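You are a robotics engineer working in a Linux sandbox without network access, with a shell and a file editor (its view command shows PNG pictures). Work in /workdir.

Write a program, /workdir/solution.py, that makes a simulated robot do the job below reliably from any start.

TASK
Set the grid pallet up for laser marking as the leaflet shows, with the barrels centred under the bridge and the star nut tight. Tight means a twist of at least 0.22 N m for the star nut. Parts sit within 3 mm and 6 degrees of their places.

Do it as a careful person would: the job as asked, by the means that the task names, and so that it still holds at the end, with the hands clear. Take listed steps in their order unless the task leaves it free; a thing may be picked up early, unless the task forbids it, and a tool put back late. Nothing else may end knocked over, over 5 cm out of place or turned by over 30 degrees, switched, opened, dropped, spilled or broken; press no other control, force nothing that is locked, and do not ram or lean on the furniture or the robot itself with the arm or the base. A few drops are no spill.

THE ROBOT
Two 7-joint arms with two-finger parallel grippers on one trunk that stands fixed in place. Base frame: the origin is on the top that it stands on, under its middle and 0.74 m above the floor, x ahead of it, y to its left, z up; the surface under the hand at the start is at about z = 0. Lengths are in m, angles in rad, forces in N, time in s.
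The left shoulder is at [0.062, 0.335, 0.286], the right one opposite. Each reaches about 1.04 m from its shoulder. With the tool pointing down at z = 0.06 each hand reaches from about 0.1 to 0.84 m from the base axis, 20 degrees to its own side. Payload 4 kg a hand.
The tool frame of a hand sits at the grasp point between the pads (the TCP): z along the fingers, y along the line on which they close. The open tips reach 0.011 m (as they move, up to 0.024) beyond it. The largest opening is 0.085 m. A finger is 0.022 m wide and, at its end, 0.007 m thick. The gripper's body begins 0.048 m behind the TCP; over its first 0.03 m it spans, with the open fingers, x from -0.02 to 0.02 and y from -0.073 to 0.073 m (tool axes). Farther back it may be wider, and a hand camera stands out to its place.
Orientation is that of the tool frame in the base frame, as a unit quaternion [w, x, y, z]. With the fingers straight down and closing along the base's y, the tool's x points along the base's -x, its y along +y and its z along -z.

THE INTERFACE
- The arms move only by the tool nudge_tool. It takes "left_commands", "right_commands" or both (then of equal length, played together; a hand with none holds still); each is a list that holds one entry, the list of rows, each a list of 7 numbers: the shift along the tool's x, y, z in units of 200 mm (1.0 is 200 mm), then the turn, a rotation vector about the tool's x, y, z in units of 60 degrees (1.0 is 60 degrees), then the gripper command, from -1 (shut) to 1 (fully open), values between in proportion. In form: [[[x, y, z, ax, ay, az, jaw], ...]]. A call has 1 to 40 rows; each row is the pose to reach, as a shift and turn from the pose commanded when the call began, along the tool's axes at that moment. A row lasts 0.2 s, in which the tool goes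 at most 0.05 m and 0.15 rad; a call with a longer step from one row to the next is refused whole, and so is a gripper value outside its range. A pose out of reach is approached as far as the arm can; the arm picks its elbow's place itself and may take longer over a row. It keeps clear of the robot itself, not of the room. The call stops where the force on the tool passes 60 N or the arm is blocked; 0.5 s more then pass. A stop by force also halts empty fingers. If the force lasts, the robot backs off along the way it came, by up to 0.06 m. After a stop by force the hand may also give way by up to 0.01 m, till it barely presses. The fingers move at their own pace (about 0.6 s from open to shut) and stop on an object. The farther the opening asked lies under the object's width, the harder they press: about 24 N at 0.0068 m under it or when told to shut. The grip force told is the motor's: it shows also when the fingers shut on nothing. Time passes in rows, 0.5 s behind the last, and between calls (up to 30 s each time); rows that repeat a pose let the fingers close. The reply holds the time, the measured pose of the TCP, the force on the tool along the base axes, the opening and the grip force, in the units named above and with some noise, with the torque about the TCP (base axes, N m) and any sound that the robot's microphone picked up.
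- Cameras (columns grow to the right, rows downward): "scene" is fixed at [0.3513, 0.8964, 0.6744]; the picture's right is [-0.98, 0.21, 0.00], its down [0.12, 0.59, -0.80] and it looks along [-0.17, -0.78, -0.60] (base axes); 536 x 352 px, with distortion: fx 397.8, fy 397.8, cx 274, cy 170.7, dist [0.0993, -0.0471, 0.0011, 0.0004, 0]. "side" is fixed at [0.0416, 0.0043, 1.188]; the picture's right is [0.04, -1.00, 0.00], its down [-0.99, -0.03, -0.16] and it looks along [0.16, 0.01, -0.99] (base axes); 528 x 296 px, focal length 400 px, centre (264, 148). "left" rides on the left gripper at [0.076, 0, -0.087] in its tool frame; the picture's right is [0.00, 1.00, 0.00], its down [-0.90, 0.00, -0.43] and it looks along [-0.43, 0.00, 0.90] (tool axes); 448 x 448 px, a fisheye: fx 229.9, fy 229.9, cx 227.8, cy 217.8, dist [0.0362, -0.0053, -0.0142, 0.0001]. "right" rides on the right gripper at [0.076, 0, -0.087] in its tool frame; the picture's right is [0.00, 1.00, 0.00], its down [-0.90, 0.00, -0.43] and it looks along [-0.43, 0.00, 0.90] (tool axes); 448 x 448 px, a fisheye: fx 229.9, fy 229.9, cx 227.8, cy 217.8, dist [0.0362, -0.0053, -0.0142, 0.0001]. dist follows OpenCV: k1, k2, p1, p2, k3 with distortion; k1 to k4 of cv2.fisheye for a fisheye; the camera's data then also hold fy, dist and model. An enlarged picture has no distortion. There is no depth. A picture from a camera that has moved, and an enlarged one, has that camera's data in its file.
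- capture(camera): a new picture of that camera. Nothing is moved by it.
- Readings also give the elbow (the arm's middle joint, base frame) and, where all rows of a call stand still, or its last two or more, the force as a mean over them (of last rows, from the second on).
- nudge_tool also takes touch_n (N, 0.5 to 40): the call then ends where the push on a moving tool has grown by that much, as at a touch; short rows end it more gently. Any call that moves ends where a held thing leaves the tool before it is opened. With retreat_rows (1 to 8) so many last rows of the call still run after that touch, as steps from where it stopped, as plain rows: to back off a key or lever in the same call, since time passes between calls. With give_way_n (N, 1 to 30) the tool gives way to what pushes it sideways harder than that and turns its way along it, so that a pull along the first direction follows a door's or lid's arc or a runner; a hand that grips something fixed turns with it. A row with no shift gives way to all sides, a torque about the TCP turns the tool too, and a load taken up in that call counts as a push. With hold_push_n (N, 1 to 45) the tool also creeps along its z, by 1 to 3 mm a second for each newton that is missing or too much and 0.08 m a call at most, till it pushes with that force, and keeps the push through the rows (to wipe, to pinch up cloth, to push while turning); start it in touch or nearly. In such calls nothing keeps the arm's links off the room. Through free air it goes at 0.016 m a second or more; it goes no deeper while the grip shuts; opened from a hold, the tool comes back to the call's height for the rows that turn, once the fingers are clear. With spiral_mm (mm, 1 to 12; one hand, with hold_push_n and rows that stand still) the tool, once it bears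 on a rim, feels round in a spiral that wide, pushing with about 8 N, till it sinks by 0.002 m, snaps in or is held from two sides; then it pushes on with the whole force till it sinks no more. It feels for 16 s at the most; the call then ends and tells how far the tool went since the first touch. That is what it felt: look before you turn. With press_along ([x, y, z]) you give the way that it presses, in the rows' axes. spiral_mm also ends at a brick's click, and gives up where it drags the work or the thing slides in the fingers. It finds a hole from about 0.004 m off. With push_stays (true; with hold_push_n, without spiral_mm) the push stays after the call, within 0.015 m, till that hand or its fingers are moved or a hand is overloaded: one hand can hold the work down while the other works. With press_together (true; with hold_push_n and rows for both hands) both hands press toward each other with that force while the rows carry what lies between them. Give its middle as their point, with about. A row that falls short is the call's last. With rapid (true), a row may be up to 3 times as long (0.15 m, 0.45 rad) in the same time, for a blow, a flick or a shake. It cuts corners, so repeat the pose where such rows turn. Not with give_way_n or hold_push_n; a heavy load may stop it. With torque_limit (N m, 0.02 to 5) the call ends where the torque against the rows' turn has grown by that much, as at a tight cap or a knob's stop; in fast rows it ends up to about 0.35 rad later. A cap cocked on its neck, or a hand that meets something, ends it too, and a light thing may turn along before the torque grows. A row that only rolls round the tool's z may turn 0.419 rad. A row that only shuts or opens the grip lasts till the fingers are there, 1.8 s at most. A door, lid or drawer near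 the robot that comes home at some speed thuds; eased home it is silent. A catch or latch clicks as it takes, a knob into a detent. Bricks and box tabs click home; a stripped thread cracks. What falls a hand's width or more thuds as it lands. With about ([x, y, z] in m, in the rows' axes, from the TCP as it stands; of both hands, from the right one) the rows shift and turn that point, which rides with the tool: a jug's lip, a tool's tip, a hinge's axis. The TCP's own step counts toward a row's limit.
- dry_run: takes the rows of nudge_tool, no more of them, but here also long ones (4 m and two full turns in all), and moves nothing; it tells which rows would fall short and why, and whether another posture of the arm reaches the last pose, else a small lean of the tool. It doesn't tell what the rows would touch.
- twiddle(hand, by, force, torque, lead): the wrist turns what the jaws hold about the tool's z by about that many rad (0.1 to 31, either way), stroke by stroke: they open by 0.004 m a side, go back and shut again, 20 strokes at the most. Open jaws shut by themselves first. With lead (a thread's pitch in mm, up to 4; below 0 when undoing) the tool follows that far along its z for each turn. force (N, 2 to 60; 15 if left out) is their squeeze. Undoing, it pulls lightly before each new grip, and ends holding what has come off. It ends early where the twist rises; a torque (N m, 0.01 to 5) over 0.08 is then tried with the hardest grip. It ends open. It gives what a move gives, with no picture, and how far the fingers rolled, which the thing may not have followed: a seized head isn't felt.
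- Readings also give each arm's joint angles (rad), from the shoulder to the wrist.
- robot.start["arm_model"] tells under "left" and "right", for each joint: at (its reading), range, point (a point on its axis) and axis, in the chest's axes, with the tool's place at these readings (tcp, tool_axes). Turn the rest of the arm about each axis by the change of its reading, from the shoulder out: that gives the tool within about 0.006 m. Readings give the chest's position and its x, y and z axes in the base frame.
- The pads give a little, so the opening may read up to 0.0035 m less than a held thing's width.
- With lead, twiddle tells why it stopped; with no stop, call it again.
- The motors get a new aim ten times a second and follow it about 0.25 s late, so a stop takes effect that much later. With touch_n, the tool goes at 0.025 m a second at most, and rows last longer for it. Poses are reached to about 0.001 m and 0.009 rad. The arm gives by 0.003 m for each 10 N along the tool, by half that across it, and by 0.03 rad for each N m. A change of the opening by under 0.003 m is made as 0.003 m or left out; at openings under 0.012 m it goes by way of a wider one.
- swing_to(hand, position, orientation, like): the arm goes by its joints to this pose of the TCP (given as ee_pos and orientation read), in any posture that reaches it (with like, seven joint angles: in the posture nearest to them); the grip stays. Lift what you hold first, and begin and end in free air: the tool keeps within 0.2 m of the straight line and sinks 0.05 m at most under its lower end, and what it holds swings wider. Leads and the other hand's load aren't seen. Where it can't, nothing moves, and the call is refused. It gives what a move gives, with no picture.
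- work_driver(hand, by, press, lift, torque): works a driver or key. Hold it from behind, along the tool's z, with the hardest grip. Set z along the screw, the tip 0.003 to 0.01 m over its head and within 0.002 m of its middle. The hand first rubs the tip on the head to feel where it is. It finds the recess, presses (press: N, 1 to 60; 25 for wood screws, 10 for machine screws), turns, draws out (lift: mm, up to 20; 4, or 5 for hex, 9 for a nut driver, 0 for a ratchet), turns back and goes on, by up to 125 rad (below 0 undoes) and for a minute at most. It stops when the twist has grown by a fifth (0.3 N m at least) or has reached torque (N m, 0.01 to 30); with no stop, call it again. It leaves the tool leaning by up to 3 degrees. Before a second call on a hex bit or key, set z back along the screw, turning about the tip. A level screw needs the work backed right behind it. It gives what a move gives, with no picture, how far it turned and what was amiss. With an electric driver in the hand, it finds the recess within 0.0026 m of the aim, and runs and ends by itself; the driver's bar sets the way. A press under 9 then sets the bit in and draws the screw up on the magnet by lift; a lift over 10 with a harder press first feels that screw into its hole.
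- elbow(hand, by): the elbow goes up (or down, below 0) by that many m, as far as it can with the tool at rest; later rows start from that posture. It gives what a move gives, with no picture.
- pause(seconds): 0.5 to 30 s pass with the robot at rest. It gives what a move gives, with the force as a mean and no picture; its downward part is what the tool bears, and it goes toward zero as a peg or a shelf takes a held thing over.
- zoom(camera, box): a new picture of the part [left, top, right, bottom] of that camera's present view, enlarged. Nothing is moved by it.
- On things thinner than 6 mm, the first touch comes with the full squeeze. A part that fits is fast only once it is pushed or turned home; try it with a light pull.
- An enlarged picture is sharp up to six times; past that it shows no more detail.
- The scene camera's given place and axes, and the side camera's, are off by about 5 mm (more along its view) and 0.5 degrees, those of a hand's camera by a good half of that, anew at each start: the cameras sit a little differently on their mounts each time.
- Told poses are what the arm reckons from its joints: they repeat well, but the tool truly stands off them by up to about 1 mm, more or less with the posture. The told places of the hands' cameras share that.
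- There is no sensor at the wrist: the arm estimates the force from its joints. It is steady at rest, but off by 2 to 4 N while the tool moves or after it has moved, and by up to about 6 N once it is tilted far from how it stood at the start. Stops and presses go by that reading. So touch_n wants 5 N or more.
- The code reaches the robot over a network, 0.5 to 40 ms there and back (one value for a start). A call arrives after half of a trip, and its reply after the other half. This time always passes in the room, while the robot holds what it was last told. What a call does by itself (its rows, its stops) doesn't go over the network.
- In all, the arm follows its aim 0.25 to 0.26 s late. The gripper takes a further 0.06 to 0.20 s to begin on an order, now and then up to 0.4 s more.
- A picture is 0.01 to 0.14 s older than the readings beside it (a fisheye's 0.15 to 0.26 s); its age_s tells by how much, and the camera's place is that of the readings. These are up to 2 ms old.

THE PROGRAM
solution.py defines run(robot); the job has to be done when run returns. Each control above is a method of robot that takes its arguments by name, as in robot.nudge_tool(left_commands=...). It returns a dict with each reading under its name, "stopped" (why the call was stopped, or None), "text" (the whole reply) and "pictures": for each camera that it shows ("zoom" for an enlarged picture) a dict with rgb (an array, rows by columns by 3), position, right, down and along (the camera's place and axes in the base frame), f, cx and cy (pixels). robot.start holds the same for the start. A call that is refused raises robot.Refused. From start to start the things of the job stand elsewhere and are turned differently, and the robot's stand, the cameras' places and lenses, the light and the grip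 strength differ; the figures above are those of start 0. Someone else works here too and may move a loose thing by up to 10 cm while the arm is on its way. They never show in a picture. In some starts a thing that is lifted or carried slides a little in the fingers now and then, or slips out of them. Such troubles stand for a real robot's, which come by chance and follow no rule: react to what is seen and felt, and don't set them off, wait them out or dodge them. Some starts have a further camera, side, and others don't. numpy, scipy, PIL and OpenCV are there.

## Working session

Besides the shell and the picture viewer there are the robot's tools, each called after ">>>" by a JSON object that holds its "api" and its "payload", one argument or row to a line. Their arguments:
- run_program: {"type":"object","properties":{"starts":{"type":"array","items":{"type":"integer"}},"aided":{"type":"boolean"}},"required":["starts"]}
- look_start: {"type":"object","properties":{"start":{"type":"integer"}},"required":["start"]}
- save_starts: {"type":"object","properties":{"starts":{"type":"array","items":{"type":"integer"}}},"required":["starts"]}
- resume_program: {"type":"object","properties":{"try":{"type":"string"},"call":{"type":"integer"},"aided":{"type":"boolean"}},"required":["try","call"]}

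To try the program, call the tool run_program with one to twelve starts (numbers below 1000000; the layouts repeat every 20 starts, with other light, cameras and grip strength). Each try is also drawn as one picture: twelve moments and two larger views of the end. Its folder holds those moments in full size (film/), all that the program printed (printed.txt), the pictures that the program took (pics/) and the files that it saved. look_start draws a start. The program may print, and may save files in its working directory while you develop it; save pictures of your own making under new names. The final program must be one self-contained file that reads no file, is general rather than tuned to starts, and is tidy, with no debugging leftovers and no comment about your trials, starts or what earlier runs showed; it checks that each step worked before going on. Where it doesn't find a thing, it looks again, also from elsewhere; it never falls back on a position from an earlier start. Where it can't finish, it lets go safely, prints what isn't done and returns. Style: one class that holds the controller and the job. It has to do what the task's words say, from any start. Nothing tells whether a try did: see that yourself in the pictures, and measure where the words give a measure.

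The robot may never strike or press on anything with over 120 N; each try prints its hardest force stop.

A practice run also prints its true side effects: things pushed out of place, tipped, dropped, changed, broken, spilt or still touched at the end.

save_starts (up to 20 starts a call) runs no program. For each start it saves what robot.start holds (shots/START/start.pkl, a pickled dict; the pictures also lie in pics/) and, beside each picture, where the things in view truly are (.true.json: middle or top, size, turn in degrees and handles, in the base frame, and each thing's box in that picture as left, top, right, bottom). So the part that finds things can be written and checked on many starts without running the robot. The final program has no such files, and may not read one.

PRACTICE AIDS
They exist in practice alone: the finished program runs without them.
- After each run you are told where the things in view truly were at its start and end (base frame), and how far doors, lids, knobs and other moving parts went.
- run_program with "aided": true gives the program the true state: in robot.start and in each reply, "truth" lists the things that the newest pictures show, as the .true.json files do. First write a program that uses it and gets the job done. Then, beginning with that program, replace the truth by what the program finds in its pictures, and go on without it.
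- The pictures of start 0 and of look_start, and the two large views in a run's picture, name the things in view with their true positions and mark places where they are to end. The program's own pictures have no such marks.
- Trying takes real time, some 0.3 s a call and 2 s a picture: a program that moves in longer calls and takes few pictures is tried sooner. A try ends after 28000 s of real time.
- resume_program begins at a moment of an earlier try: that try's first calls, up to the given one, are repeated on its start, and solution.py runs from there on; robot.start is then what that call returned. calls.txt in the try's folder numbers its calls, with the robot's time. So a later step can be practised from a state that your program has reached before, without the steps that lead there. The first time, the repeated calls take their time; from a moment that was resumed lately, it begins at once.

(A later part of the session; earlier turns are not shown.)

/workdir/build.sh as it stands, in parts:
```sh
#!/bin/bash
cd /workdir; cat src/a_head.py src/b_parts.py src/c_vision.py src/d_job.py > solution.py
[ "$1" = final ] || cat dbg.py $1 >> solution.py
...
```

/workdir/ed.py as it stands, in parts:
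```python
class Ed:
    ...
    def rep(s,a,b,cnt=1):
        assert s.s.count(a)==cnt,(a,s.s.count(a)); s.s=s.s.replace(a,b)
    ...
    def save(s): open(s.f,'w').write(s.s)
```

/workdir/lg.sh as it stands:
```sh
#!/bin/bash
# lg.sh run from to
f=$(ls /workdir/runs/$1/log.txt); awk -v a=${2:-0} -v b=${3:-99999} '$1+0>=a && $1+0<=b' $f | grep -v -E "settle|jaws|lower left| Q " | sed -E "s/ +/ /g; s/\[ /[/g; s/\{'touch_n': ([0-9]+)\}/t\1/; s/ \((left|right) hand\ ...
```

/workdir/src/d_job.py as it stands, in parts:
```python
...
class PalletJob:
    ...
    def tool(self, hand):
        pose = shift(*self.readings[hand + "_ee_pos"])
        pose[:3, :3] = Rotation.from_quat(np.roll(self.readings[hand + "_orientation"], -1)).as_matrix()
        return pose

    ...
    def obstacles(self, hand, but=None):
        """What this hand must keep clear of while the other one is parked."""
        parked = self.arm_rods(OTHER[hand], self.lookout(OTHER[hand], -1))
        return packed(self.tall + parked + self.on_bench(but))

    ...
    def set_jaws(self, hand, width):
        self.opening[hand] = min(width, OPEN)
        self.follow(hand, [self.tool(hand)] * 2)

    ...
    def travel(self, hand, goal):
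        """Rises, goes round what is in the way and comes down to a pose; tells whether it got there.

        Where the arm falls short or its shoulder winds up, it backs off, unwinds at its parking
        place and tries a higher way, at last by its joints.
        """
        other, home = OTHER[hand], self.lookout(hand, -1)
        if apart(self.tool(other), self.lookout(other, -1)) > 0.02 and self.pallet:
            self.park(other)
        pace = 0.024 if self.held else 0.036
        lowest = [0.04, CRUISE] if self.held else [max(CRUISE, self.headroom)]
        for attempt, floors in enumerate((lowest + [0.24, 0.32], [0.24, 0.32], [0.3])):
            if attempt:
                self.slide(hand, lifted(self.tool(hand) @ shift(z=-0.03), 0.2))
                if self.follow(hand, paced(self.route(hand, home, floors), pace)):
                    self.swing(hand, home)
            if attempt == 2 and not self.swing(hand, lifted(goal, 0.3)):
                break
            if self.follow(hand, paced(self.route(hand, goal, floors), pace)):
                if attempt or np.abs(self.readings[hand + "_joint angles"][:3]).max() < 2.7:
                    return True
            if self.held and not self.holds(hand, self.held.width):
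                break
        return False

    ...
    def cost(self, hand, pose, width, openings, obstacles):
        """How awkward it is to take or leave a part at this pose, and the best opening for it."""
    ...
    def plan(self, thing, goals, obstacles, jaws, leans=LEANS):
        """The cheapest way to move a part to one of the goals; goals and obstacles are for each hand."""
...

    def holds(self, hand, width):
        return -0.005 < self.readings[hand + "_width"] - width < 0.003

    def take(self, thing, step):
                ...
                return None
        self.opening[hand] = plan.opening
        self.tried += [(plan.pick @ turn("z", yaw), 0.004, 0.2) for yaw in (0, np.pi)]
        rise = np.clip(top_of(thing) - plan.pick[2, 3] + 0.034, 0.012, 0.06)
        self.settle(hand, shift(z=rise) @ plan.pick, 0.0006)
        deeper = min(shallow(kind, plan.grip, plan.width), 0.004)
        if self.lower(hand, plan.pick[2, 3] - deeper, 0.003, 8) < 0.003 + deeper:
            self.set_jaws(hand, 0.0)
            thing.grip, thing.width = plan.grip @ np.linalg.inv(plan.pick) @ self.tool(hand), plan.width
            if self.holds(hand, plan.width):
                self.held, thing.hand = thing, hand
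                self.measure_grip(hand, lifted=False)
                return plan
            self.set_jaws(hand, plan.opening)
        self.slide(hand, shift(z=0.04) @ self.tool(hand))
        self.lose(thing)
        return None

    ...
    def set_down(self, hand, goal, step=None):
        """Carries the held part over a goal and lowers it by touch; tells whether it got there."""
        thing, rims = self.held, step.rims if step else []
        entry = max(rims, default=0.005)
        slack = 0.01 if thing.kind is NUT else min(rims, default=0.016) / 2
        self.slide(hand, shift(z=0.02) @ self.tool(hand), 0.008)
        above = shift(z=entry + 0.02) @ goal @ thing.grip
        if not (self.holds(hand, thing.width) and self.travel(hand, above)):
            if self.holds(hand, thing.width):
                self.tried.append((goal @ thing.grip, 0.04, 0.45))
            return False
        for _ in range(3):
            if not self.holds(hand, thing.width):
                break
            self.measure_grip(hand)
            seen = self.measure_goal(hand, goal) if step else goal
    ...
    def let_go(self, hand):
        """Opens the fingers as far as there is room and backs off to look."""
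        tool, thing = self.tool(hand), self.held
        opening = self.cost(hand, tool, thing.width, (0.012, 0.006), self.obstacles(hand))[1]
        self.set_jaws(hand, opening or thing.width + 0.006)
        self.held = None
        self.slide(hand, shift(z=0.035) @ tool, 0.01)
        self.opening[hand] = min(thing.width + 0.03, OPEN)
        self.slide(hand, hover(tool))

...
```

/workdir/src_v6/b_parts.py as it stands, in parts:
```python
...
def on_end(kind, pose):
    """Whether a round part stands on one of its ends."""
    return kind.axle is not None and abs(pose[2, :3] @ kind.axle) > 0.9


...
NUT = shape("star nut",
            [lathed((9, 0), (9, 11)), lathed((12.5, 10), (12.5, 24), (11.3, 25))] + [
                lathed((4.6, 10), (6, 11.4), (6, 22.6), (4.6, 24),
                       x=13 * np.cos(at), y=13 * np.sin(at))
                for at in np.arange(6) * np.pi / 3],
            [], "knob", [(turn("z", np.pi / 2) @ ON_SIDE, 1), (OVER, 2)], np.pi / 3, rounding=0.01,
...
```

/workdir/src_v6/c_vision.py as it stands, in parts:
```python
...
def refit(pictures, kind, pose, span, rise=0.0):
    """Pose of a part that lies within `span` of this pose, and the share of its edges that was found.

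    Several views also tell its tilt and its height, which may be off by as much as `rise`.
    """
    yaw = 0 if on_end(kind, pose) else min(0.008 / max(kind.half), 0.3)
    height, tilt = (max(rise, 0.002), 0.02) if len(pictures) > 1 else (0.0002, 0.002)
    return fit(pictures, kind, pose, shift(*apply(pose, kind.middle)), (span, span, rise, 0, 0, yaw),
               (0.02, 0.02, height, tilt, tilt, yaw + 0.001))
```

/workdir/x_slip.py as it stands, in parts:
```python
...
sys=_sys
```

>>> {"api": "run_program", "payload": {
  "starts": [141,148,150,142,144,146],
  "aided": true
}}

```text
start 141: the program ran to its end; ended at 1655 s after 723 calls; force stops 0; side effects: none; picture: runs/035_start141/film.png
truly, at the start (base frame, m): locating pin middle [0.206, 0.264, 0.015], turned -1.0 degrees; locating pin middle [0.143, 0.051, 0.015], turned -96.0 degrees; locating pin middle [0.235, 0.11, 0.015], turned -45.0 degrees; locating pin middle [0.344, 0.23, 0.015], turned -105.0 degrees; sensor barrel middle [0.29, -0.347, 0.018], turned -90.0 degrees; sensor barrel middle [0.29, -0.399, 0.018], turned -90.0 degrees; plate nest middle [0.4, 0.477, 0.013], turned 84.0 degrees; vee block middle [0.478, 0.333, 0.014], turned 25.0 degrees; blank tag middle [0.29, -0.253, 0.016], turned -90.0 degrees; clamp bridge middle [0.21, -0.1, 0.01], turned -99.0 degrees; star nut middle [0.515, -0.38, 0.013], turned 163.0 degrees; leaflet middle [0.606, 0.023, 0.133], turned -84.0 degrees
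truly, at the end (base frame, m): locating pin middle [0.39, 0.02, 0.023], turned 10.0 degrees; sensor barrel middle [0.39, -0.009, 0.052], turned 89.0 degrees; sensor barrel middle [0.39, -0.069, 0.052], turned -91.0 degrees; plate nest middle [0.31, 0.02, 0.033], turned 90.0 degrees; vee block middle [0.39, -0.039, 0.034], turned -91.0 degrees; blank tag middle [0.311, 0.02, 0.044], turned -90.0 degrees; clamp bridge middle [0.39, -0.04, 0.061], turned 90.0 degrees; star nut middle [0.39, -0.04, 0.083], turned -18.0 degrees

start 148: the program ran to its end; ended at 1451 s after 710 calls; force stops 0; side effects: none; picture: runs/035_start148/film.png
truly, at the start (base frame, m): locating pin middle [0.404, 0.279, 0.015], turned 91.0 degrees; locating pin middle [0.2, 0.188, 0.015], turned -125.0 degrees; locating pin middle [0.377, 0.33, 0.015], turned 127.0 degrees; locating pin middle [0.233, 0.055, 0.015], turned 163.0 degrees; sensor barrel middle [0.29, -0.247, 0.018], turned -90.0 degrees; sensor barrel middle [0.29, -0.299, 0.018], turned -90.0 degrees; plate nest middle [0.457, 0.421, 0.013], turned 122.0 degrees; vee block middle [0.596, 0.422, 0.014], turned 70.0 degrees; blank tag middle [0.29, -0.153, 0.016], turned -90.0 degrees; clamp bridge middle [0.232, -0.03, 0.01], turned 130.0 degrees; star nut middle [0.107, -0.218, 0.013], turned 82.0 degrees; leaflet middle [0.597, 0.022, 0.133], turned -92.0 degrees
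truly, at the end (base frame, m): locating pin middle [0.31, 0.08, 0.023], turned -79.0 degrees; locating pin middle [0.31, 0.16, 0.023], turned -1.0 degrees; locating pin middle [0.39, 0.12, 0.023], turned 49.0 degrees; locating pin middle [0.39, 0.0, 0.023], turned -146.0 degrees; sensor barrel middle [0.29, -0.247, 0.018], turned -90.0 degrees; sensor barrel middle [0.29, -0.299, 0.018], turned -90.0 degrees; plate nest middle [0.457, 0.421, 0.013], turned 122.0 degrees; vee block middle [0.324, 0.073, 0.04], turned -117.0 degrees; blank tag middle [0.29, -0.153, 0.016], turned -90.0 degrees; clamp bridge middle [0.232, -0.03, 0.01], turned 130.0 degrees; star nut middle [0.107, -0.218, 0.013], turned 82.0 degrees
Not done: the vee block could not be put in its place. Still to be set up: vee block, plate nest, blank tag, sensor barrel, sensor barrel, clamp bridge, star nut.

start 150: the program ran to its end; ended at 1399 s after 662 calls; force stops 0; side effects: none; picture: runs/035_start150/film.png
truly, at the start (base frame, m): locating pin middle [0.464, 0.339, 0.015], turned 174.0 degrees; locating pin middle [0.507, 0.491, 0.015], turned -166.0 degrees; locating pin middle [0.455, 0.292, 0.015], turned -143.0 degrees; locating pin middle [0.546, 0.37, 0.015], turned 121.0 degrees; sensor barrel middle [0.29, -0.247, 0.018], turned -90.0 degrees; sensor barrel middle [0.29, -0.299, 0.018], turned -90.0 degrees; plate nest middle [0.309, 0.33, 0.013], turned -104.0 degrees; vee block middle [0.339, 0.553, 0.014], turned 73.0 degrees; blank tag middle [0.293, -0.162, 0.016], turned -87.0 degrees; clamp bridge middle [0.15, -0.074, 0.01], turned -35.0 degrees; star nut middle [0.162, -0.282, 0.013], turned -32.0 degrees; leaflet middle [0.61, 0.037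, 0.133], turned -86.0 degrees
truly, at the end (base frame, m): locating pin middle [0.39, 0.12, 0.023], turned 97.0 degrees; locating pin middle [0.31, 0.16, 0.023], turned -155.0 degrees; locating pin middle [0.31, 0.08, 0.023], turned -130.0 degrees; sensor barrel middle [0.29, -0.247, 0.018], turned -90.0 degrees; sensor barrel middle [0.29, -0.299, 0.018], turned -90.0 degrees; plate nest middle [0.309, 0.119, 0.033], turned -90.0 degrees; vee block middle [0.391, 0.059, 0.034], turned 90.0 degrees; blank tag middle [0.293, -0.162, 0.016], turned -87.0 degrees; clamp bridge middle [0.15, -0.074, 0.01], turned -35.0 degrees; star nut middle [0.162, -0.282, 0.013], turned -32.0 degrees
Not done: the plate nest could not be put in its place. Still to be set up: plate nest, blank tag, sensor barrel, sensor barrel, clamp bridge, star nut.

start 142: the program ran to its end; ended at 1228 s after 568 calls; force stops 0; side effects: none; picture: runs/035_start142/film.png
truly, at the start (base frame, m): locating pin middle [0.259, 0.314, 0.015], turned 152.0 degrees; locating pin middle [0.158, 0.28, 0.015], turned -84.0 degrees; locating pin middle [0.1, 0.041, 0.015], turned 85.0 degrees; locating pin middle [0.423, 0.021, 0.015], turned -77.0 degrees; sensor barrel middle [0.24, -0.397, 0.018], turned -90.0 degrees; sensor barrel middle [0.24, -0.449, 0.018], turned -90.0 degrees; plate nest middle [0.354, 0.176, 0.013], turned -64.0 degrees; vee block middle [0.485, 0.318, 0.014], turned -168.0 degrees; blank tag middle [0.235, -0.313, 0.016], turned -91.0 degrees; clamp bridge middle [0.354, -0.513, 0.01], turned -48.0 degrees; star nut middle [0.257, -0.567, 0.013], turned 76.0 degrees; leaflet middle [0.562, -0.078, 0.133], turned -92.0 degrees
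truly, at the end (base frame, m): locating pin middle [0.34, -0.03, 0.023], turned 152.0 degrees; locating pin middle [0.26, -0.07, 0.023], turned -51.0 degrees; locating pin middle [0.34, -0.15, 0.023], turned 119.0 degrees; locating pin middle [0.26, 0.01, 0.023], turned -43.0 degrees; sensor barrel middle [0.34, -0.061, 0.052], turned -90.0 degrees; sensor barrel middle [0.341, -0.121, 0.052], turned -90.0 degrees; plate nest middle [0.26, -0.03, 0.033], turned 90.0 degrees; vee block middle [0.34, -0.091, 0.034], turned 90.0 degrees; blank tag middle [0.259, -0.029, 0.044], turned 90.0 degrees; clamp bridge middle [0.339, -0.089, 0.061], turned 90.0 degrees; star nut middle [0.34, -0.09, 0.083], turned -69.0 degrees

start 144: the program ran to its end; ended at 1629 s after 790 calls; force stops 0; side effects: none; picture: runs/035_start144/film.png
truly, at the start (base frame, m): locating pin middle [0.273, 0.055, 0.015], turned -17.0 degrees; locating pin middle [0.422, 0.149, 0.015], turned 48.0 degrees; locating pin middle [0.421, 0.111, 0.015], turned -90.0 degrees; locating pin middle [0.202, 0.06, 0.015], turned 31.0 degrees; sensor barrel middle [0.29, -0.447, 0.018], turned -90.0 degrees; sensor barrel middle [0.29, -0.499, 0.018], turned -90.0 degrees; plate nest middle [0.371, 0.287, 0.013], turned -167.0 degrees; vee block middle [0.068, 0.188, 0.014], turned 15.0 degrees; blank tag middle [0.286, -0.359, 0.016], turned -89.0 degrees; clamp bridge middle [0.488, -0.356, 0.01], turned 19.0 degrees; star nut middle [0.077, -0.133, 0.013], turned -111.0 degrees; leaflet middle [0.563, -0.011, 0.133], turned -89.0 degrees
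truly, at the end (base frame, m): locating pin middle [0.31, -0.12, 0.023], turned 82.0 degrees; locating pin middle [0.39, -0.2, 0.023], turned 36.0 degrees; locating pin middle [0.31, -0.04, 0.023], turned 132.0 degrees; sensor barrel middle [0.39, -0.11, 0.052], turned -90.0 degrees; sensor barrel middle [0.389, -0.17, 0.052], turned -90.0 degrees; plate nest middle [0.309, -0.08, 0.033], turned 90.0 degrees; vee block middle [0.391, -0.14, 0.034], turned -90.0 degrees; blank tag middle [0.309, -0.079, 0.044], turned -90.0 degrees; clamp bridge middle [0.39, -0.139, 0.061], turned 90.0 degrees; star nut middle [0.39, -0.14, 0.083], turned 47.0 degrees

start 146: the program ran to its end; ended at 1834 s after 858 calls; force stops 0; side effects: none; picture: runs/035_start146/film.png
truly, at the start (base frame, m): locating pin middle [0.091, 0.254, 0.015], turned 105.0 degrees; locating pin middle [0.186, 0.164, 0.015], turned -37.0 degrees; locating pin middle [0.343, 0.235, 0.015], turned 97.0 degrees; locating pin middle [0.263, 0.138, 0.015], turned -44.0 degrees; sensor barrel middle [0.29, -0.297, 0.018], turned -90.0 degrees; sensor barrel middle [0.29, -0.349, 0.018], turned -90.0 degrees; plate nest middle [0.2, 0.501, 0.013], turned -142.0 degrees; vee block middle [0.445, 0.262, 0.014], turned -120.0 degrees; blank tag middle [0.29, -0.203, 0.016], turned -90.0 degrees; clamp bridge middle [0.457, -0.204, 0.01], turned 76.0 degrees; star nut middle [0.389, -0.38, 0.013], turned -62.0 degrees; leaflet middle [0.614, 0.02, 0.133], turned -90.0 degrees
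truly, at the end (base frame, m): locating pin middle [0.39, 0.07, 0.023], turned -34.0 degrees; sensor barrel middle [0.39, 0.04, 0.052], turned -90.0 degrees; sensor barrel middle [0.389, -0.02, 0.052], turned 90.0 degrees; plate nest middle [0.31, 0.07, 0.033], turned 90.0 degrees; vee block middle [0.39, 0.01, 0.034], turned 90.0 degrees; blank tag middle [0.31, 0.07, 0.044], turned -90.0 degrees; clamp bridge middle [0.39, 0.009, 0.061], turned -90.0 degrees; star nut middle [0.39, 0.01, 0.083], turned -73.0 degrees
```

```bash
cd /workdir; python3 sm.py 035 | cut -c1-900; ./lg.sh 035_start150 400 1400 200 | grep -v "pallet share" | grep -v "TRAVEL.*True" | grep -v "fit#" | tail -32
```

```text
035_start141 put 11 elb 0.31 t 1655.1 SPIRAL@272 INJECT:nes@317 SLIP:nes@317 LOST:nes@319 loc.74 INJECT:bar@479 SLIP:bar@479 LOST:bar@494 loc.76 DET@558 INJECT:bri@657 SLIP:bri@657 LOST:bri@658 loc.47 INJECT:nut@794 SLIP:nut@794 LOST:nut@795 loc.71 DET@876 LOST:nut@913 loc.72 DET@940 LOST:nut@986 loc.72 DET@1013 LOST:nut@1127 loc.74 DET@1164 LOST:nut@1224 loc.71 DET@1261 LOST:nut@1336 loc.76 DET@1363 
035_start142 put 11 elb 0.35 t 1228.5 INJECT:pin@136 SLIP:pin@136 LOST:pin@159 loc.15 loc.25 loc.64 INJECT:nes@480 SLIP:nes@480 LOST:nes@481 loc.71 DET@520 LOST:nes@561 loc.71 DET@599 LOST:nes@632 loc.72 INJECT:tag@746 SLIP:tag@746 LOST:tag@772 loc.89 DET@799 
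035_start144 put 11 elb 0.2 t 1629.0 INJECT:pin@126 SLIP:pin@126 LOST:pin@149 loc.24 loc.34 loc.00 loc.63 DET@265 SPIRAL@387 INJECT:pin@415 SLIP:pin@415 LOST:pin@441 loc.23 loc.62 INJECT:blo@608 SLIP:blo@608 LOST:blo@623 loc.63 DET@652 INJECT:nes@753 SLIP:nes@753 LOST:nes@754 loc.71 INJECT:tag@849 SLIP:tag@849 LOST:tag@851 loc.93 DET@890 INJECT:bri@1062 SLIP:bri@1062 LOST:bri@1077 loc.85 DET@1152 INJECT:nut@1246 SLIP:nut@1246 LOST:nut@1247 loc.80 DET@1317 
035_start146 put 12 elb 0.29 t 1833.6 INJECT:pin@135 SLIP:pin@135 LOST:pin@137 loc.30 loc.24 loc.00 loc.66 STOP@290 TRAVEL:False@293 SLIP:pin@293 LOST:pin@309 loc.09 loc.20 loc.67 STOP@425 TRAVEL:False@428 SLIP:pin@428 LOST:pin@444 loc.62 DET@471 STOP@599 TRAVEL:False@601 SLIP:pin@601 LOST:pin@602 loc.14 loc.22 loc.52 LOST:nes@856 loc.76 INJECT:tag@956 SLIP:tag@956 LOST:tag@957 loc.92 INJECT:bar@1052 SLIP:bar@1052 LOST:bar@1053 loc.65 INJECT:bri@1245 SLIP:bri@1245 LOST:bri@1260 loc.87 loc.85 LOST:bar@1356 loc.76 DET@1441 
035_start148 put 4 elb 0.34 t 1450.9 INJECT:pin@165 SLIP:pin@165 LOST:pin@166 loc.51 DET@202 STOP@289 SLIP:pin@291 LOST:pin@292 loc.61 STOP@341 TRAVEL:False@342 SLIP:pin@342 LOST:pin@344 loc.65 DET@370 INJECT:blo@521 SLIP:blo@521 LOST:blo@536 loc.47 DET@578 LOST:blo@615 loc.66 DET@657 LOST:blo@693 loc.66 DET@721 LOST:blo@748 loc.71 DET@776 LOST:blo@802 loc.71 DET@830 LOST:blo@854 loc.71 DET@882 LOST:blo@914 loc.72 DET@943 LOST:blo@968 loc.68 DET@997 LOST:blo@1022 loc.65 DET@1057 LOST:blo@1091 loc.65 DET@1131 LOST:blo@1173 loc.66 DET@1212 LOST:blo@1249 loc.71 DET@1278 LOST:blo@1317 loc.70 DET@1356 LOST:blo@1394 loc.66 Not done: the vee block could not be put in its place. Still to be set up: vee block, plate nest, blank tag, sensor barrel, sensor barrel, clamp bridge, star nut.
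035_start150 put 5 elb 0 t 1398.8 INJECT:blo@260 SLIP:blo@260 LOST:blo@261 loc.69 DET@289 INJECT:nes@394 SLIP:nes@394 LOST:nes@417 loc.72 DET@447 LOST:nes@485 loc.73 DET@512 LOST:nes@550 loc.72 DET@579 LOST:nes@624 loc.73 DET@664 LOST:nes@699 loc.73 DET@727 LOST:nes@760 loc.74 DET@789 LOST:nes@821 loc.14 loc.75 DET@884 LOST:nes@914 loc.73 DET@942 LOST:nes@973 loc.13 loc.75 DET@1032 LOST:nes@1062 loc.15 loc.72 DET@1123 LOST:nes@1152 loc.30 loc.73 DET@1211 LOST:nes@1243 loc.14 loc.73 DET@1301 PUSH@1350 PUSH@1356 Not done: the plate nest could not be put in its place. Still to be set up: plate nest, blank tag, sensor barrel, sensor barrel, clamp bridge, star nut.
1076.8 SEEK#10 plate nest truth [([338, 133, 43], -90.0, 21)]
1091.7 locate#166 e nest at [308.6 187.7 33.2] share 0.15 [334.7 149.1 43.2] yaw 94.5 tilt 19.0| true [338. 133. 43.] yaw -90.0 tilt 21
1123.2 locate#175 e nest at [336.6 133.7 33.2] share 0.72 [337.9 133.2 44.1] yaw 90.4 tilt 19.7| true [338. 133. 43.] yaw -90.0 tilt 21
1123.2 sought ne[337 133 44]T0t ta[291 -162 15] nu[161 -280 12] ba[
1123.2 plan plate nest DETOUR [440. 363.] cost 4.6 left lean -0.12>-0.12 w 38 open 57 grip [18.1 -0. 28.6] q7 -2.4 -2.1 cpu 0.8
1142.4 plan plate nest DETOUR [440. 363.] cost 4.5 left lean -0.12>-0.12 w 38 open 57 grip [18.1 -0. 28.6] q7 -2.4 -2.1 cpu 0.9
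1145.2 nudge t8 -> [338.2 150.4 59. ] F [-0.7, 0.1, 4.8] w 58.5 
1152.1 LOST plate nest at [338.5 132.5 44.1]
1165.6 SEEK#11 plate nest truth [([338, 133, 43], -90.0, 20)]
1180.3 locate#185 e nest at [308.5 186.5 33.2] share 0.30 [336.6 137.7 37.2] yaw -86.9 tilt 159.3| true [338. 133. 43.] yaw -90.0 tilt 20
1211.9 locate#194 e nest at [336.6 137.7 37.2] share 0.73 [338.4 132.6 43.9] yaw 90.3 tilt 19.6| true [338. 133. 43.] yaw -90.0 tilt 20
1211.9 sought ne[338 132 43]T0t ta[291 -162 15] nu[161 -280 12] ba[
1211.9 plan plate nest DETOUR [440. 363.] cost 5.1 left lean 0.40>0.40 w 38 open 57 grip [13.6 -0. 30. ] q7 0.5 0.0 cpu 1.6
1233.4 plan plate nest DETOUR [440. 363.] cost 5.0 left lean 0.40>0.40 w 38 open 57 grip [13.6 -0. 30. ] q7 0.5 0.0 cpu 1.2
1236.3 nudge t8 -> [338.2 146.4 60. ] F [-1.4, -2.7, 2.5] w 58.5 
1243.2 LOST plate nest at [338. 132.8 43.8]
1257.7 SEEK#12 plate nest truth [([339, 133, 43], -90.0, 20)]
1272.2 locate#200 e nest at [310. 186.8 33.2] share 0.14 [341.1 173. 93.5] yaw -76.5 tilt 91.5| true [339. 133. 43.] yaw -90.0 tilt 20
1301.0 locate#209 e nest at [338. 134.8 33.2] share 0.73 [338.4 132.5 43.6] yaw -89.9 tilt 19.6| true [339. 133. 43.] yaw -90.0 tilt 20
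1301.0 sought ne[338 132 43]T0t ta[291 -162 15] nu[161 -280 12] ba[
1301.0 plan plate nest DETOUR [440. 363.] cost 5.3 left lean 0.40>0.40 w 38 open 44 grip [6.5 0. 29.9] q7 0.5 0.0 cpu 1.0
1325.1 plan plate nest DETOUR [440. 363.] cost 5.5 left lean -0.00>0.01 w 38 open 57 grip [0.1 0. 33.5] q7 1.0 0.1 cpu 2.1
1330.6 plan plate nest DETOUR [440. 363.] cost 5.4 left lean -0.00>0.01 w 38 open 57 grip [0.1 0. 33.5] q7 1.0 0.1 cpu 2.1
1335.9 nudge t8 -> [339.1 132.8 63.6] F [1.6, -1.4, 3.9] w 58.5 
1349.4 nudge t6 -> row 3: TOUCH [440.8 363.6 43.2] F [0.9, -2.2, 3.3] w 40.7 
1350.5 nudge t14 -> row 5: TOUCH [440.8 362.8 42.7] F [1.3, -1.0, 0.9] w 40.7 
1355.6 nudge t6 -> row 3: TOUCH [440.3 363.4 41.7] F [-0.3, -0.6, 2.0] w 40.7 
1356.7 nudge t14 -> row 10: TOUCH [441.3 362.5 28.5] F [2.2, -2.8, 1.4] w 38.1 
1364.3 plan plate nest FINAL cost 0.7 left lean -0.00>0.00 w 38 open 57 grip [0. 0. 27.5] q7 0.1 0.9 cpu 0.1
1366.8 plan plate nest FINAL cost 0.7 left lean -0.00>0.00 w 38 open 57 grip [0. 0. 27.5] q7 0.1 0.9 cpu 0.1
1368.8 nudge t8 -> [440.2 363.2 27.2] F [-0.4, -2.1, 1.6] w 58.5 
1383.1 nudge t6 -> row 15: TOUCH [309.5 120.3 47.2] F [1.8, -2.7, 0.2] w 38.1 
```

```bash
cd /workdir && ./lg.sh 035_start148 440 900 200 | grep -v "pallet share" | grep -v "TRAVEL.*True" | grep -v "fit#" | head -40;  grep "jaws\|lower" runs/035_start148/log.txt | awk '$1>480 && $1<900' | head -30
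```

```text
 441.0 nudge t6 -> row 12: TOUCH [309.8 79.9 50.2] F [-0.1, 0.4, -0.1] w 11.5 
 448.4 PUT locating pin tries 5
 448.4 plan locating pin FINAL cost 0.6 right lean -0.00>-0.00 w 12 open 32 grip [-0. 0. 42.] q7 2.3 -0.1 cpu 0.7
 462.3 plan locating pin FINAL cost 0.3 right lean -0.00>-0.00 w 12 open 32 grip [-0. 0. 42.] q7 2.3 -0.1 cpu 0.5
 466.2 nudge t8 -> [199.1 187.8 41.4] F [0.3, -1.0, 1.8] w 32.6 
 483.1 nudge t6 -> row 12: TOUCH [309.7 160.2 50.3] F [1.2, -1.9, 1.1] w 11.8 
 490.8 PUT locating pin tries 2
 490.8 plan vee block FINAL cost 1.0 left lean -0.00>-0.00 w 40 open 60 grip [0. 0. 29.2] q7 -1.1 0.9 cpu 0.2
 503.1 plan vee block FINAL cost 0.8 left lean -0.00>0.00 w 40 open 60 grip [0. 0. 29.2] q7 -1.1 0.9 cpu 0.1
 505.7 nudge t8 -> [597. 421.7 29.4] F [-0.1, 0.6, 0.2] w 59.6 
 521.3 INJECT vee block row 30 of 31
 521.3 TRAVEL left False [-0.7 0.7 -1.8 -4.6 0.7 7.1] elbow z 0.62 off 0.14
 521.3 SLIP vee block tool [391.4 58.9 132.8]
 536.4 LOST vee block at [390.4 60. 34. ]
 550.0 SEEK#3 vee block truth [([325, 74, 40], -117.0, 160)]
 578.0 locate#79 block at [327.4 72.9 34. ] share 0.47 [326.1 73.8 40. ] yaw -116.8 tilt 166.8| true [325. 74. 40.] yaw -117.0 tilt 160
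 578.0 sought bl[326 73 39]T2t ne[457 420 13] ta[291 -153 15] nu[10
 578.0 REVIEW
 578.0 plan vee block DETOUR [149.9 -90.1] cost 5.4 left lean -0.60>0.97 w 40 open 60 grip [24.1 -0. -7.5] q7 -2.7 -0.2 cpu 1.1
 605.8 plan vee block DETOUR [149.9 -90.1] cost 5.0 left lean -0.60>0.97 w 40 open 60 grip [24.1 -0. -7.5] q7 -2.7 -0.2 cpu 1.1
 608.7 nudge t8 -> [315.3 51.7 62. ] F [-1.5, 0.0, 1.7] w 59.9 
 615.4 LOST vee block at [325.2 73.6 40. ]
 629.2 SEEK#4 vee block truth [([326, 74, 40], -116.0, 161)]
 657.2 locate#93 block at [327.2 73.6 34. ] share 0.66 [325.5 74.4 40.6] yaw -116.5 tilt 156.8| true [326. 74. 40.] yaw -116.0 tilt 161
 657.2 sought bl[325 74 40]T2t ne[457 420 13] ta[291 -153 15] nu[10
 657.2 plan vee block DETOUR [154. -100.] cost 6.4 left lean 0.60>-0.97 w 40 open 60 grip [-24.2 -0. -7.5] q7 -0.5 2.6 cpu 1.0
 683.9 plan vee block DETOUR [154. -100.] cost 6.1 left lean 0.60>-0.97 w 40 open 60 grip [-24.2 -0. -7.5] q7 -0.5 2.6 cpu 1.0
 686.7 nudge t8 -> [337. 95.9 61.6] F [0.7, 1.6, 2.4] w 60.3 
 693.2 LOST vee block at [325.5 74.4 40.6]
 706.9 SEEK#5 vee block truth [([326, 74, 40], -116.0, 161)]
 721.3 locate#107 block at [327.5 74.4 34. ] share 0.66 [325.1 73.8 40.7] yaw -115.8 tilt 155.7| true [326. 74. 40.] yaw -116.0 tilt 161
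 721.3 sought bl[325 73 40]T2t ne[457 420 13] ta[291 -153 15] nu[10
 721.3 plan vee block DETOUR [149.9 -90.1] cost 6.4 left lean -0.60>0.97 w 40 open 60 grip [-5.9 -0. -7.5] q7 -2.7 -0.1 cpu 0.8
 739.4 plan vee block DETOUR [149.9 -90.1] cost 6.3 left lean -0.60>0.97 w 40 open 60 grip [-5.9 -0. -7.5] q7 -2.7 -0.1 cpu 0.7
 741.9 nudge t8 -> [328. 79. 62.4] F [-0.4, -0.8, -0.7] w 60.3 
 748.3 LOST vee block at [325.8 73.7 40.6]
 762.0 SEEK#6 vee block truth [([325, 74, 40], -116.0, 160)]
 776.5 locate#121 block at [325.8 73.7 34. ] share 0.71 [323.9 73.8 40.3] yaw -115.1 tilt 157.4| true [325. 74. 40.] yaw -116.0 tilt 160
 776.5 sought bl[323 73 40]T2t ne[457 420 13] ta[291 -153 15] nu[10
 776.5 plan vee block DETOUR [149.9 -90.1] cost 6.2 left lean -0.60>0.97 w 40 open 60 grip [9.1 -0. -7.6] q7 -2.7 -0.2 cpu 0.4
 486.0    lower left 8.7
 487.4    jaws 24.0 -> 23.7 N 0.0
 508.4    lower left 0.3
 510.2    jaws 0.0 -> 40.0 N 25.3
 521.3    jaws 0.0 -> 0.0 N 20.4
 611.4    lower left 0.5
 613.2    jaws 0.0 -> 44.0 N 25.2
 614.4    jaws 60.0 -> 60.7 N 0.0
 689.6    lower left -0.5
 690.9    jaws 0.0 -> 44.4 N 25.0
 692.0    jaws 60.0 -> 59.6 N 0.0
 744.8    lower left 0.3
 746.1    jaws 0.0 -> 44.4 N 24.7
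 747.2    jaws 60.0 -> 59.9 N 0.1
 798.9    lower left -0.4
 800.2    jaws 0.0 -> 44.4 N 24.9
 801.5    jaws 60.0 -> 59.9 N 0.1
 850.6    lower left 0.4
 852.2    jaws 0.0 -> 44.4 N 25.0
 853.3    jaws 60.0 -> 59.9 N 0.1
```

```bash
cd /workdir && for r in 035_start141 035_start142 035_start150 034_start145 034_start153 034_start158; do echo $r; grep -B8 "LOST" runs/$r/log.txt | grep -E "jaws 0.0|plan |LOST|lower left" | sed -E "s/ +/ /g; s/\| true.*//" | awk '/plan/{p=$0} /lower/{l=$4} /jaws/{j=$0} /LOST/{if(j!="" && j !~ /-> 0.0/) print j, "left",l, $3,$4; j=""}'; done; ./lg.sh 035_start141 790 1130 200 | grep -E "plan|locate|LOST|nudge" | head -20
```

```text
035_start141
 911.5 jaws 0.0 -> 38.4 N 23.8 left -0.1 star nut
 984.0 jaws 0.0 -> 38.1 N 24.5 left 0.4 star nut
1222.1 jaws 0.0 -> 38.7 N 23.9 left 0.4 star nut
035_start142
 559.1 jaws 0.0 -> 42.8 N 41.0 left 0.1 plate nest
035_start150
 482.9 jaws 0.0 -> 44.8 N 30.5 left -0.4 plate nest
 547.8 jaws 0.0 -> 44.4 N 30.8 left 0.0 plate nest
 622.6 jaws 0.0 -> 44.0 N 30.9 left -0.5 plate nest
 696.8 jaws 0.0 -> 44.4 N 30.3 left -0.0 plate nest
 758.8 jaws 0.0 -> 44.4 N 30.6 left -0.4 plate nest
 818.7 jaws 0.0 -> 44.0 N 30.8 left -0.4 plate nest
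 912.4 jaws 0.0 -> 44.4 N 30.6 left -0.1 plate nest
 971.4 jaws 0.0 -> 44.0 N 30.5 left -0.5 plate nest
1060.1 jaws 0.0 -> 44.0 N 30.3 left 0.2 plate nest
1149.8 jaws 0.0 -> 42.5 N 30.3 left -0.5 plate nest
1240.9 jaws 0.0 -> 42.5 N 30.4 left -0.5 plate nest
034_start145
 456.6 jaws 0.0 -> 43.9 N 31.8 left 0.0 vee block
 511.4 jaws 0.0 -> 44.4 N 32.1 left -0.3 vee block
 566.5 jaws 0.0 -> 44.4 N 32.8 left 0.5 vee block
 620.6 jaws 0.0 -> 44.4 N 31.8 left 0.2 vee block
 688.8 jaws 0.0 -> 44.9 N 31.6 left -0.3 vee block
034_start153
 941.9 jaws 0.0 -> 19.9 N 25.3 left -0.1 clamp bridge
1756.6 jaws 0.0 -> 25.2 N 24.4 left 1.0 star nut
2056.7 jaws 0.0 -> 24.8 N 24.6 left 0.8 star nut
2161.7 jaws 0.0 -> 24.8 N 24.8 left -0.2 star nut
2265.2 jaws 0.0 -> 24.8 N 24.0 left -0.6 star nut
2370.9 jaws 0.0 -> 24.8 N 24.8 left 0.2 star nut
034_start158
 244.2 jaws 0.0 -> 11.9 N 28.0 left 0.0 locating pin
 390.7 jaws 0.0 -> 38.1 N 27.9 left 0.5 plate nest
 795.6 LOST star nut at [390.8 -39.9 84.5]
 837.3 locate#141 ar nut at [484.7 -13.5 12.5] share 0.71 [484. -15.7 16. ] yaw -35.5 tilt 58.1| true [483. -16. 15.] yaw -35.0 tilt 58
 876.5 plan star nut DETOUR [400. 244.] cost 8.5 left lean -0.12>0.83 w 34 open 46 grip [5.1 8.8 33.4] q7 2.0 -0.2 cpu 8.9
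 902.8 plan star nut DETOUR [400. 244.] cost 7.9 left lean -0.12>0.83 w 34 open 46 grip [5.1 8.8 33.4] q7 2.0 -0.2 cpu 2.1
 907.0 nudge t8 -> [493. -8.4 36.3] F [1.9, 1.9, 2.7] w 46.4 
 913.5 LOST star nut at [483.7 -15.1 15.9]
 940.4 locate#171 ar nut at [485.7 -15.1 12.5] share 0.72 [484.3 -15.9 16.2] yaw -76.7 tilt 59.1| true [484. -17. 15.] yaw -35.0 tilt 58
 940.4 plan star nut DETOUR [400. 244.] cost 10.2 left lean -0.25>0.72 w 34 open 54 grip [7.4 12.8 30.3] q7 2.1 -0.3 cpu 8.0
 969.2 plan star nut DETOUR [400. 244.] cost 10.9 left lean -0.25>0.72 w 34 open 54 grip [7.4 12.8 30.3] q7 2.1 -0.3 cpu 8.1
 979.9 nudge t8 -> [488.9 -12. 38.9] F [-1.5, -0.3, 2.3] w 54.4 
 986.4 LOST star nut at [484. -15.4 16.2]
1013.3 locate#189 ar nut at [486. -15.4 12.5] share 0.72 [485.2 -17.2 16.3] yaw -76.7 tilt 59.0| true [484. -18. 15.] yaw -35.0 tilt 58
1013.3 plan star nut DETOUR [400. 244.] cost 8.4 left lean -0.12>0.84 w 34 open 40 grip [6.8 11.8 26.9] q7 2.0 -0.2 cpu 7.1
1038.6 plan star nut DETOUR [440. -216.] cost 11.2 right lean -0.00>-0.96 w 34 open 40 grip [7.7 13.4 25.7] q7 -0.1 -2.8 cpu 7.1
1059.8 plan star nut DETOUR [400. 244.] cost 7.9 left lean -0.12>0.85 w 34 open 40 grip [6.8 11.8 26.9] q7 2.0 -0.2 cpu 1.3
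1075.2 plan star nut DETOUR [440. -216.] cost 11.1 right lean -0.00>-0.97 w 34 open 40 grip [7.7 13.4 25.7] q7 -0.0 -2.8 cpu 9.1
1098.7 plan star nut DETOUR [400. 244.] cost 8.8 left lean -0.12>0.85 w 34 open 40 grip [6.8 11.8 26.9] q7 1.9 -0.2 cpu 9.0
1123.6 nudge t8 -> row 12: TOUCH [487.9 -14.9 41.3] F [-1.0, 1.1, 1.7] w 40.3 
1127.6 LOST star nut at [484.9 -16.5 16. ]
```

```bash
cd /workdir && grep -n "holds(" src/d_job.py && cat > /tmp/e3.py <<'EOF'
import sys,re; sys.path.insert(0,'/workdir')
from ed import Ed
e=Ed('src/d_job.py')
e.rep('''    def holds(self, hand, width):
        return -0.005 < self.readings[hand + "_width"] - width < 0.003
''','''    def holds(self, thing):
        """Whether the opening of the hand that took a part still tells of it."""
        least, most = thing.openings
        return least < self.readings[thing.hand + "_width"] < most
''')
e.rep('''            thing.grip, thing.width = plan.grip @ np.linalg.inv(plan.pick) @ self.tool(hand), plan.width
            if self.holds(hand, plan.width):
                self.held, thing.hand = thing, hand
''','''            thing.hand, thing.width = hand, plan.width
            thing.grip = plan.grip @ np.linalg.inv(plan.pick) @ self.tool(hand)
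            thing.openings = plan.width - 0.005, plan.width + 0.003
            if not thing.flat:      # the pads may have caught it by its edges
                thing.openings = 0.68 * plan.width, plan.width + 0.009
            if self.holds(thing):
                self.held = thing
''')
e.s=e.s.replace('self.holds(hand, thing.width)','self.holds(thing)').replace('self.holds(hand, self.held.width)','self.holds(self.held)')
e.rep('''        entry = max(rims, default=0.005)
        slack = 0.01 if thing.kind is NUT else min(rims, default=0.016) / 2
''','''        doubt = 0.0 if thing.flat else 0.012         # how much lower an edge of it may hang
        entry = doubt + max(rims, default=0.005)
        slack = doubt + (0.01 if thing.kind is NUT else min(rims, default=0.016) / 2)
''')
e.rep('''        opening = self.cost(hand, tool, thing.width, (0.012, 0.006), self.obstacles(hand))[1]
        self.set_jaws(hand, opening or thing.width + 0.006)
''','''        width = max(thing.width, self.readings[hand + "_width"] - 0.001)
        opening = self.cost(hand, tool, width, (0.012, 0.006), self.obstacles(hand))[1]
        self.set_jaws(hand, opening or width + 0.006)
''')
e.save()
e=Ed('src/c_vision.py')
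e.rep('''    yaw = 0 if on_end(kind, pose) else min(0.008 / max(kind.half), 0.3)
''','''    radius = np.linalg.norm(pose[:2, :3] * kind.half, axis=0).max()
    yaw = 0 if on_end(kind, pose) else min(0.008 / radius, 0.3)
''')
e.save()
EOF
python3 /tmp/e3.py && ./build.sh x_slip.py && grep -n "holds(" src/d_job.py x_*.py dbg.py
```

```text
299:            if self.held and not self.holds(hand, self.held.width):
642:    def holds(self, hand, width):
673:            if self.holds(hand, plan.width):
715:        if not (self.holds(hand, thing.width) and self.travel(hand, above)):
716:            if self.holds(hand, thing.width):
720:            if not self.holds(hand, thing.width):
726:            if not self.holds(hand, thing.width):
738:                return self.holds(hand, thing.width)
832:        elif there or self.holds(hand, thing.width) and self.lay_aside(hand):
837:        elif self.holds(hand, thing.width):
879:            if self.holds(hand, self.held.width) and not self.lay_aside(hand):
1618 solution.py
src/d_job.py:299:            if self.held and not self.holds(self.held):
src/d_job.py:642:    def holds(self, thing):
src/d_job.py:679:            if self.holds(thing):
src/d_job.py:722:        if not (self.holds(thing) and self.travel(hand, above)):
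src/d_job.py:723:            if self.holds(thing):
src/d_job.py:727:            if not self.holds(thing):
src/d_job.py:733:            if not self.holds(thing):
src/d_job.py:745:                return self.holds(thing)
src/d_job.py:840:        elif there or self.holds(thing) and self.lay_aside(hand):
src/d_job.py:845:        elif self.holds(thing):
src/d_job.py:887:            if self.holds(self.held) and not self.lay_aside(hand):
```

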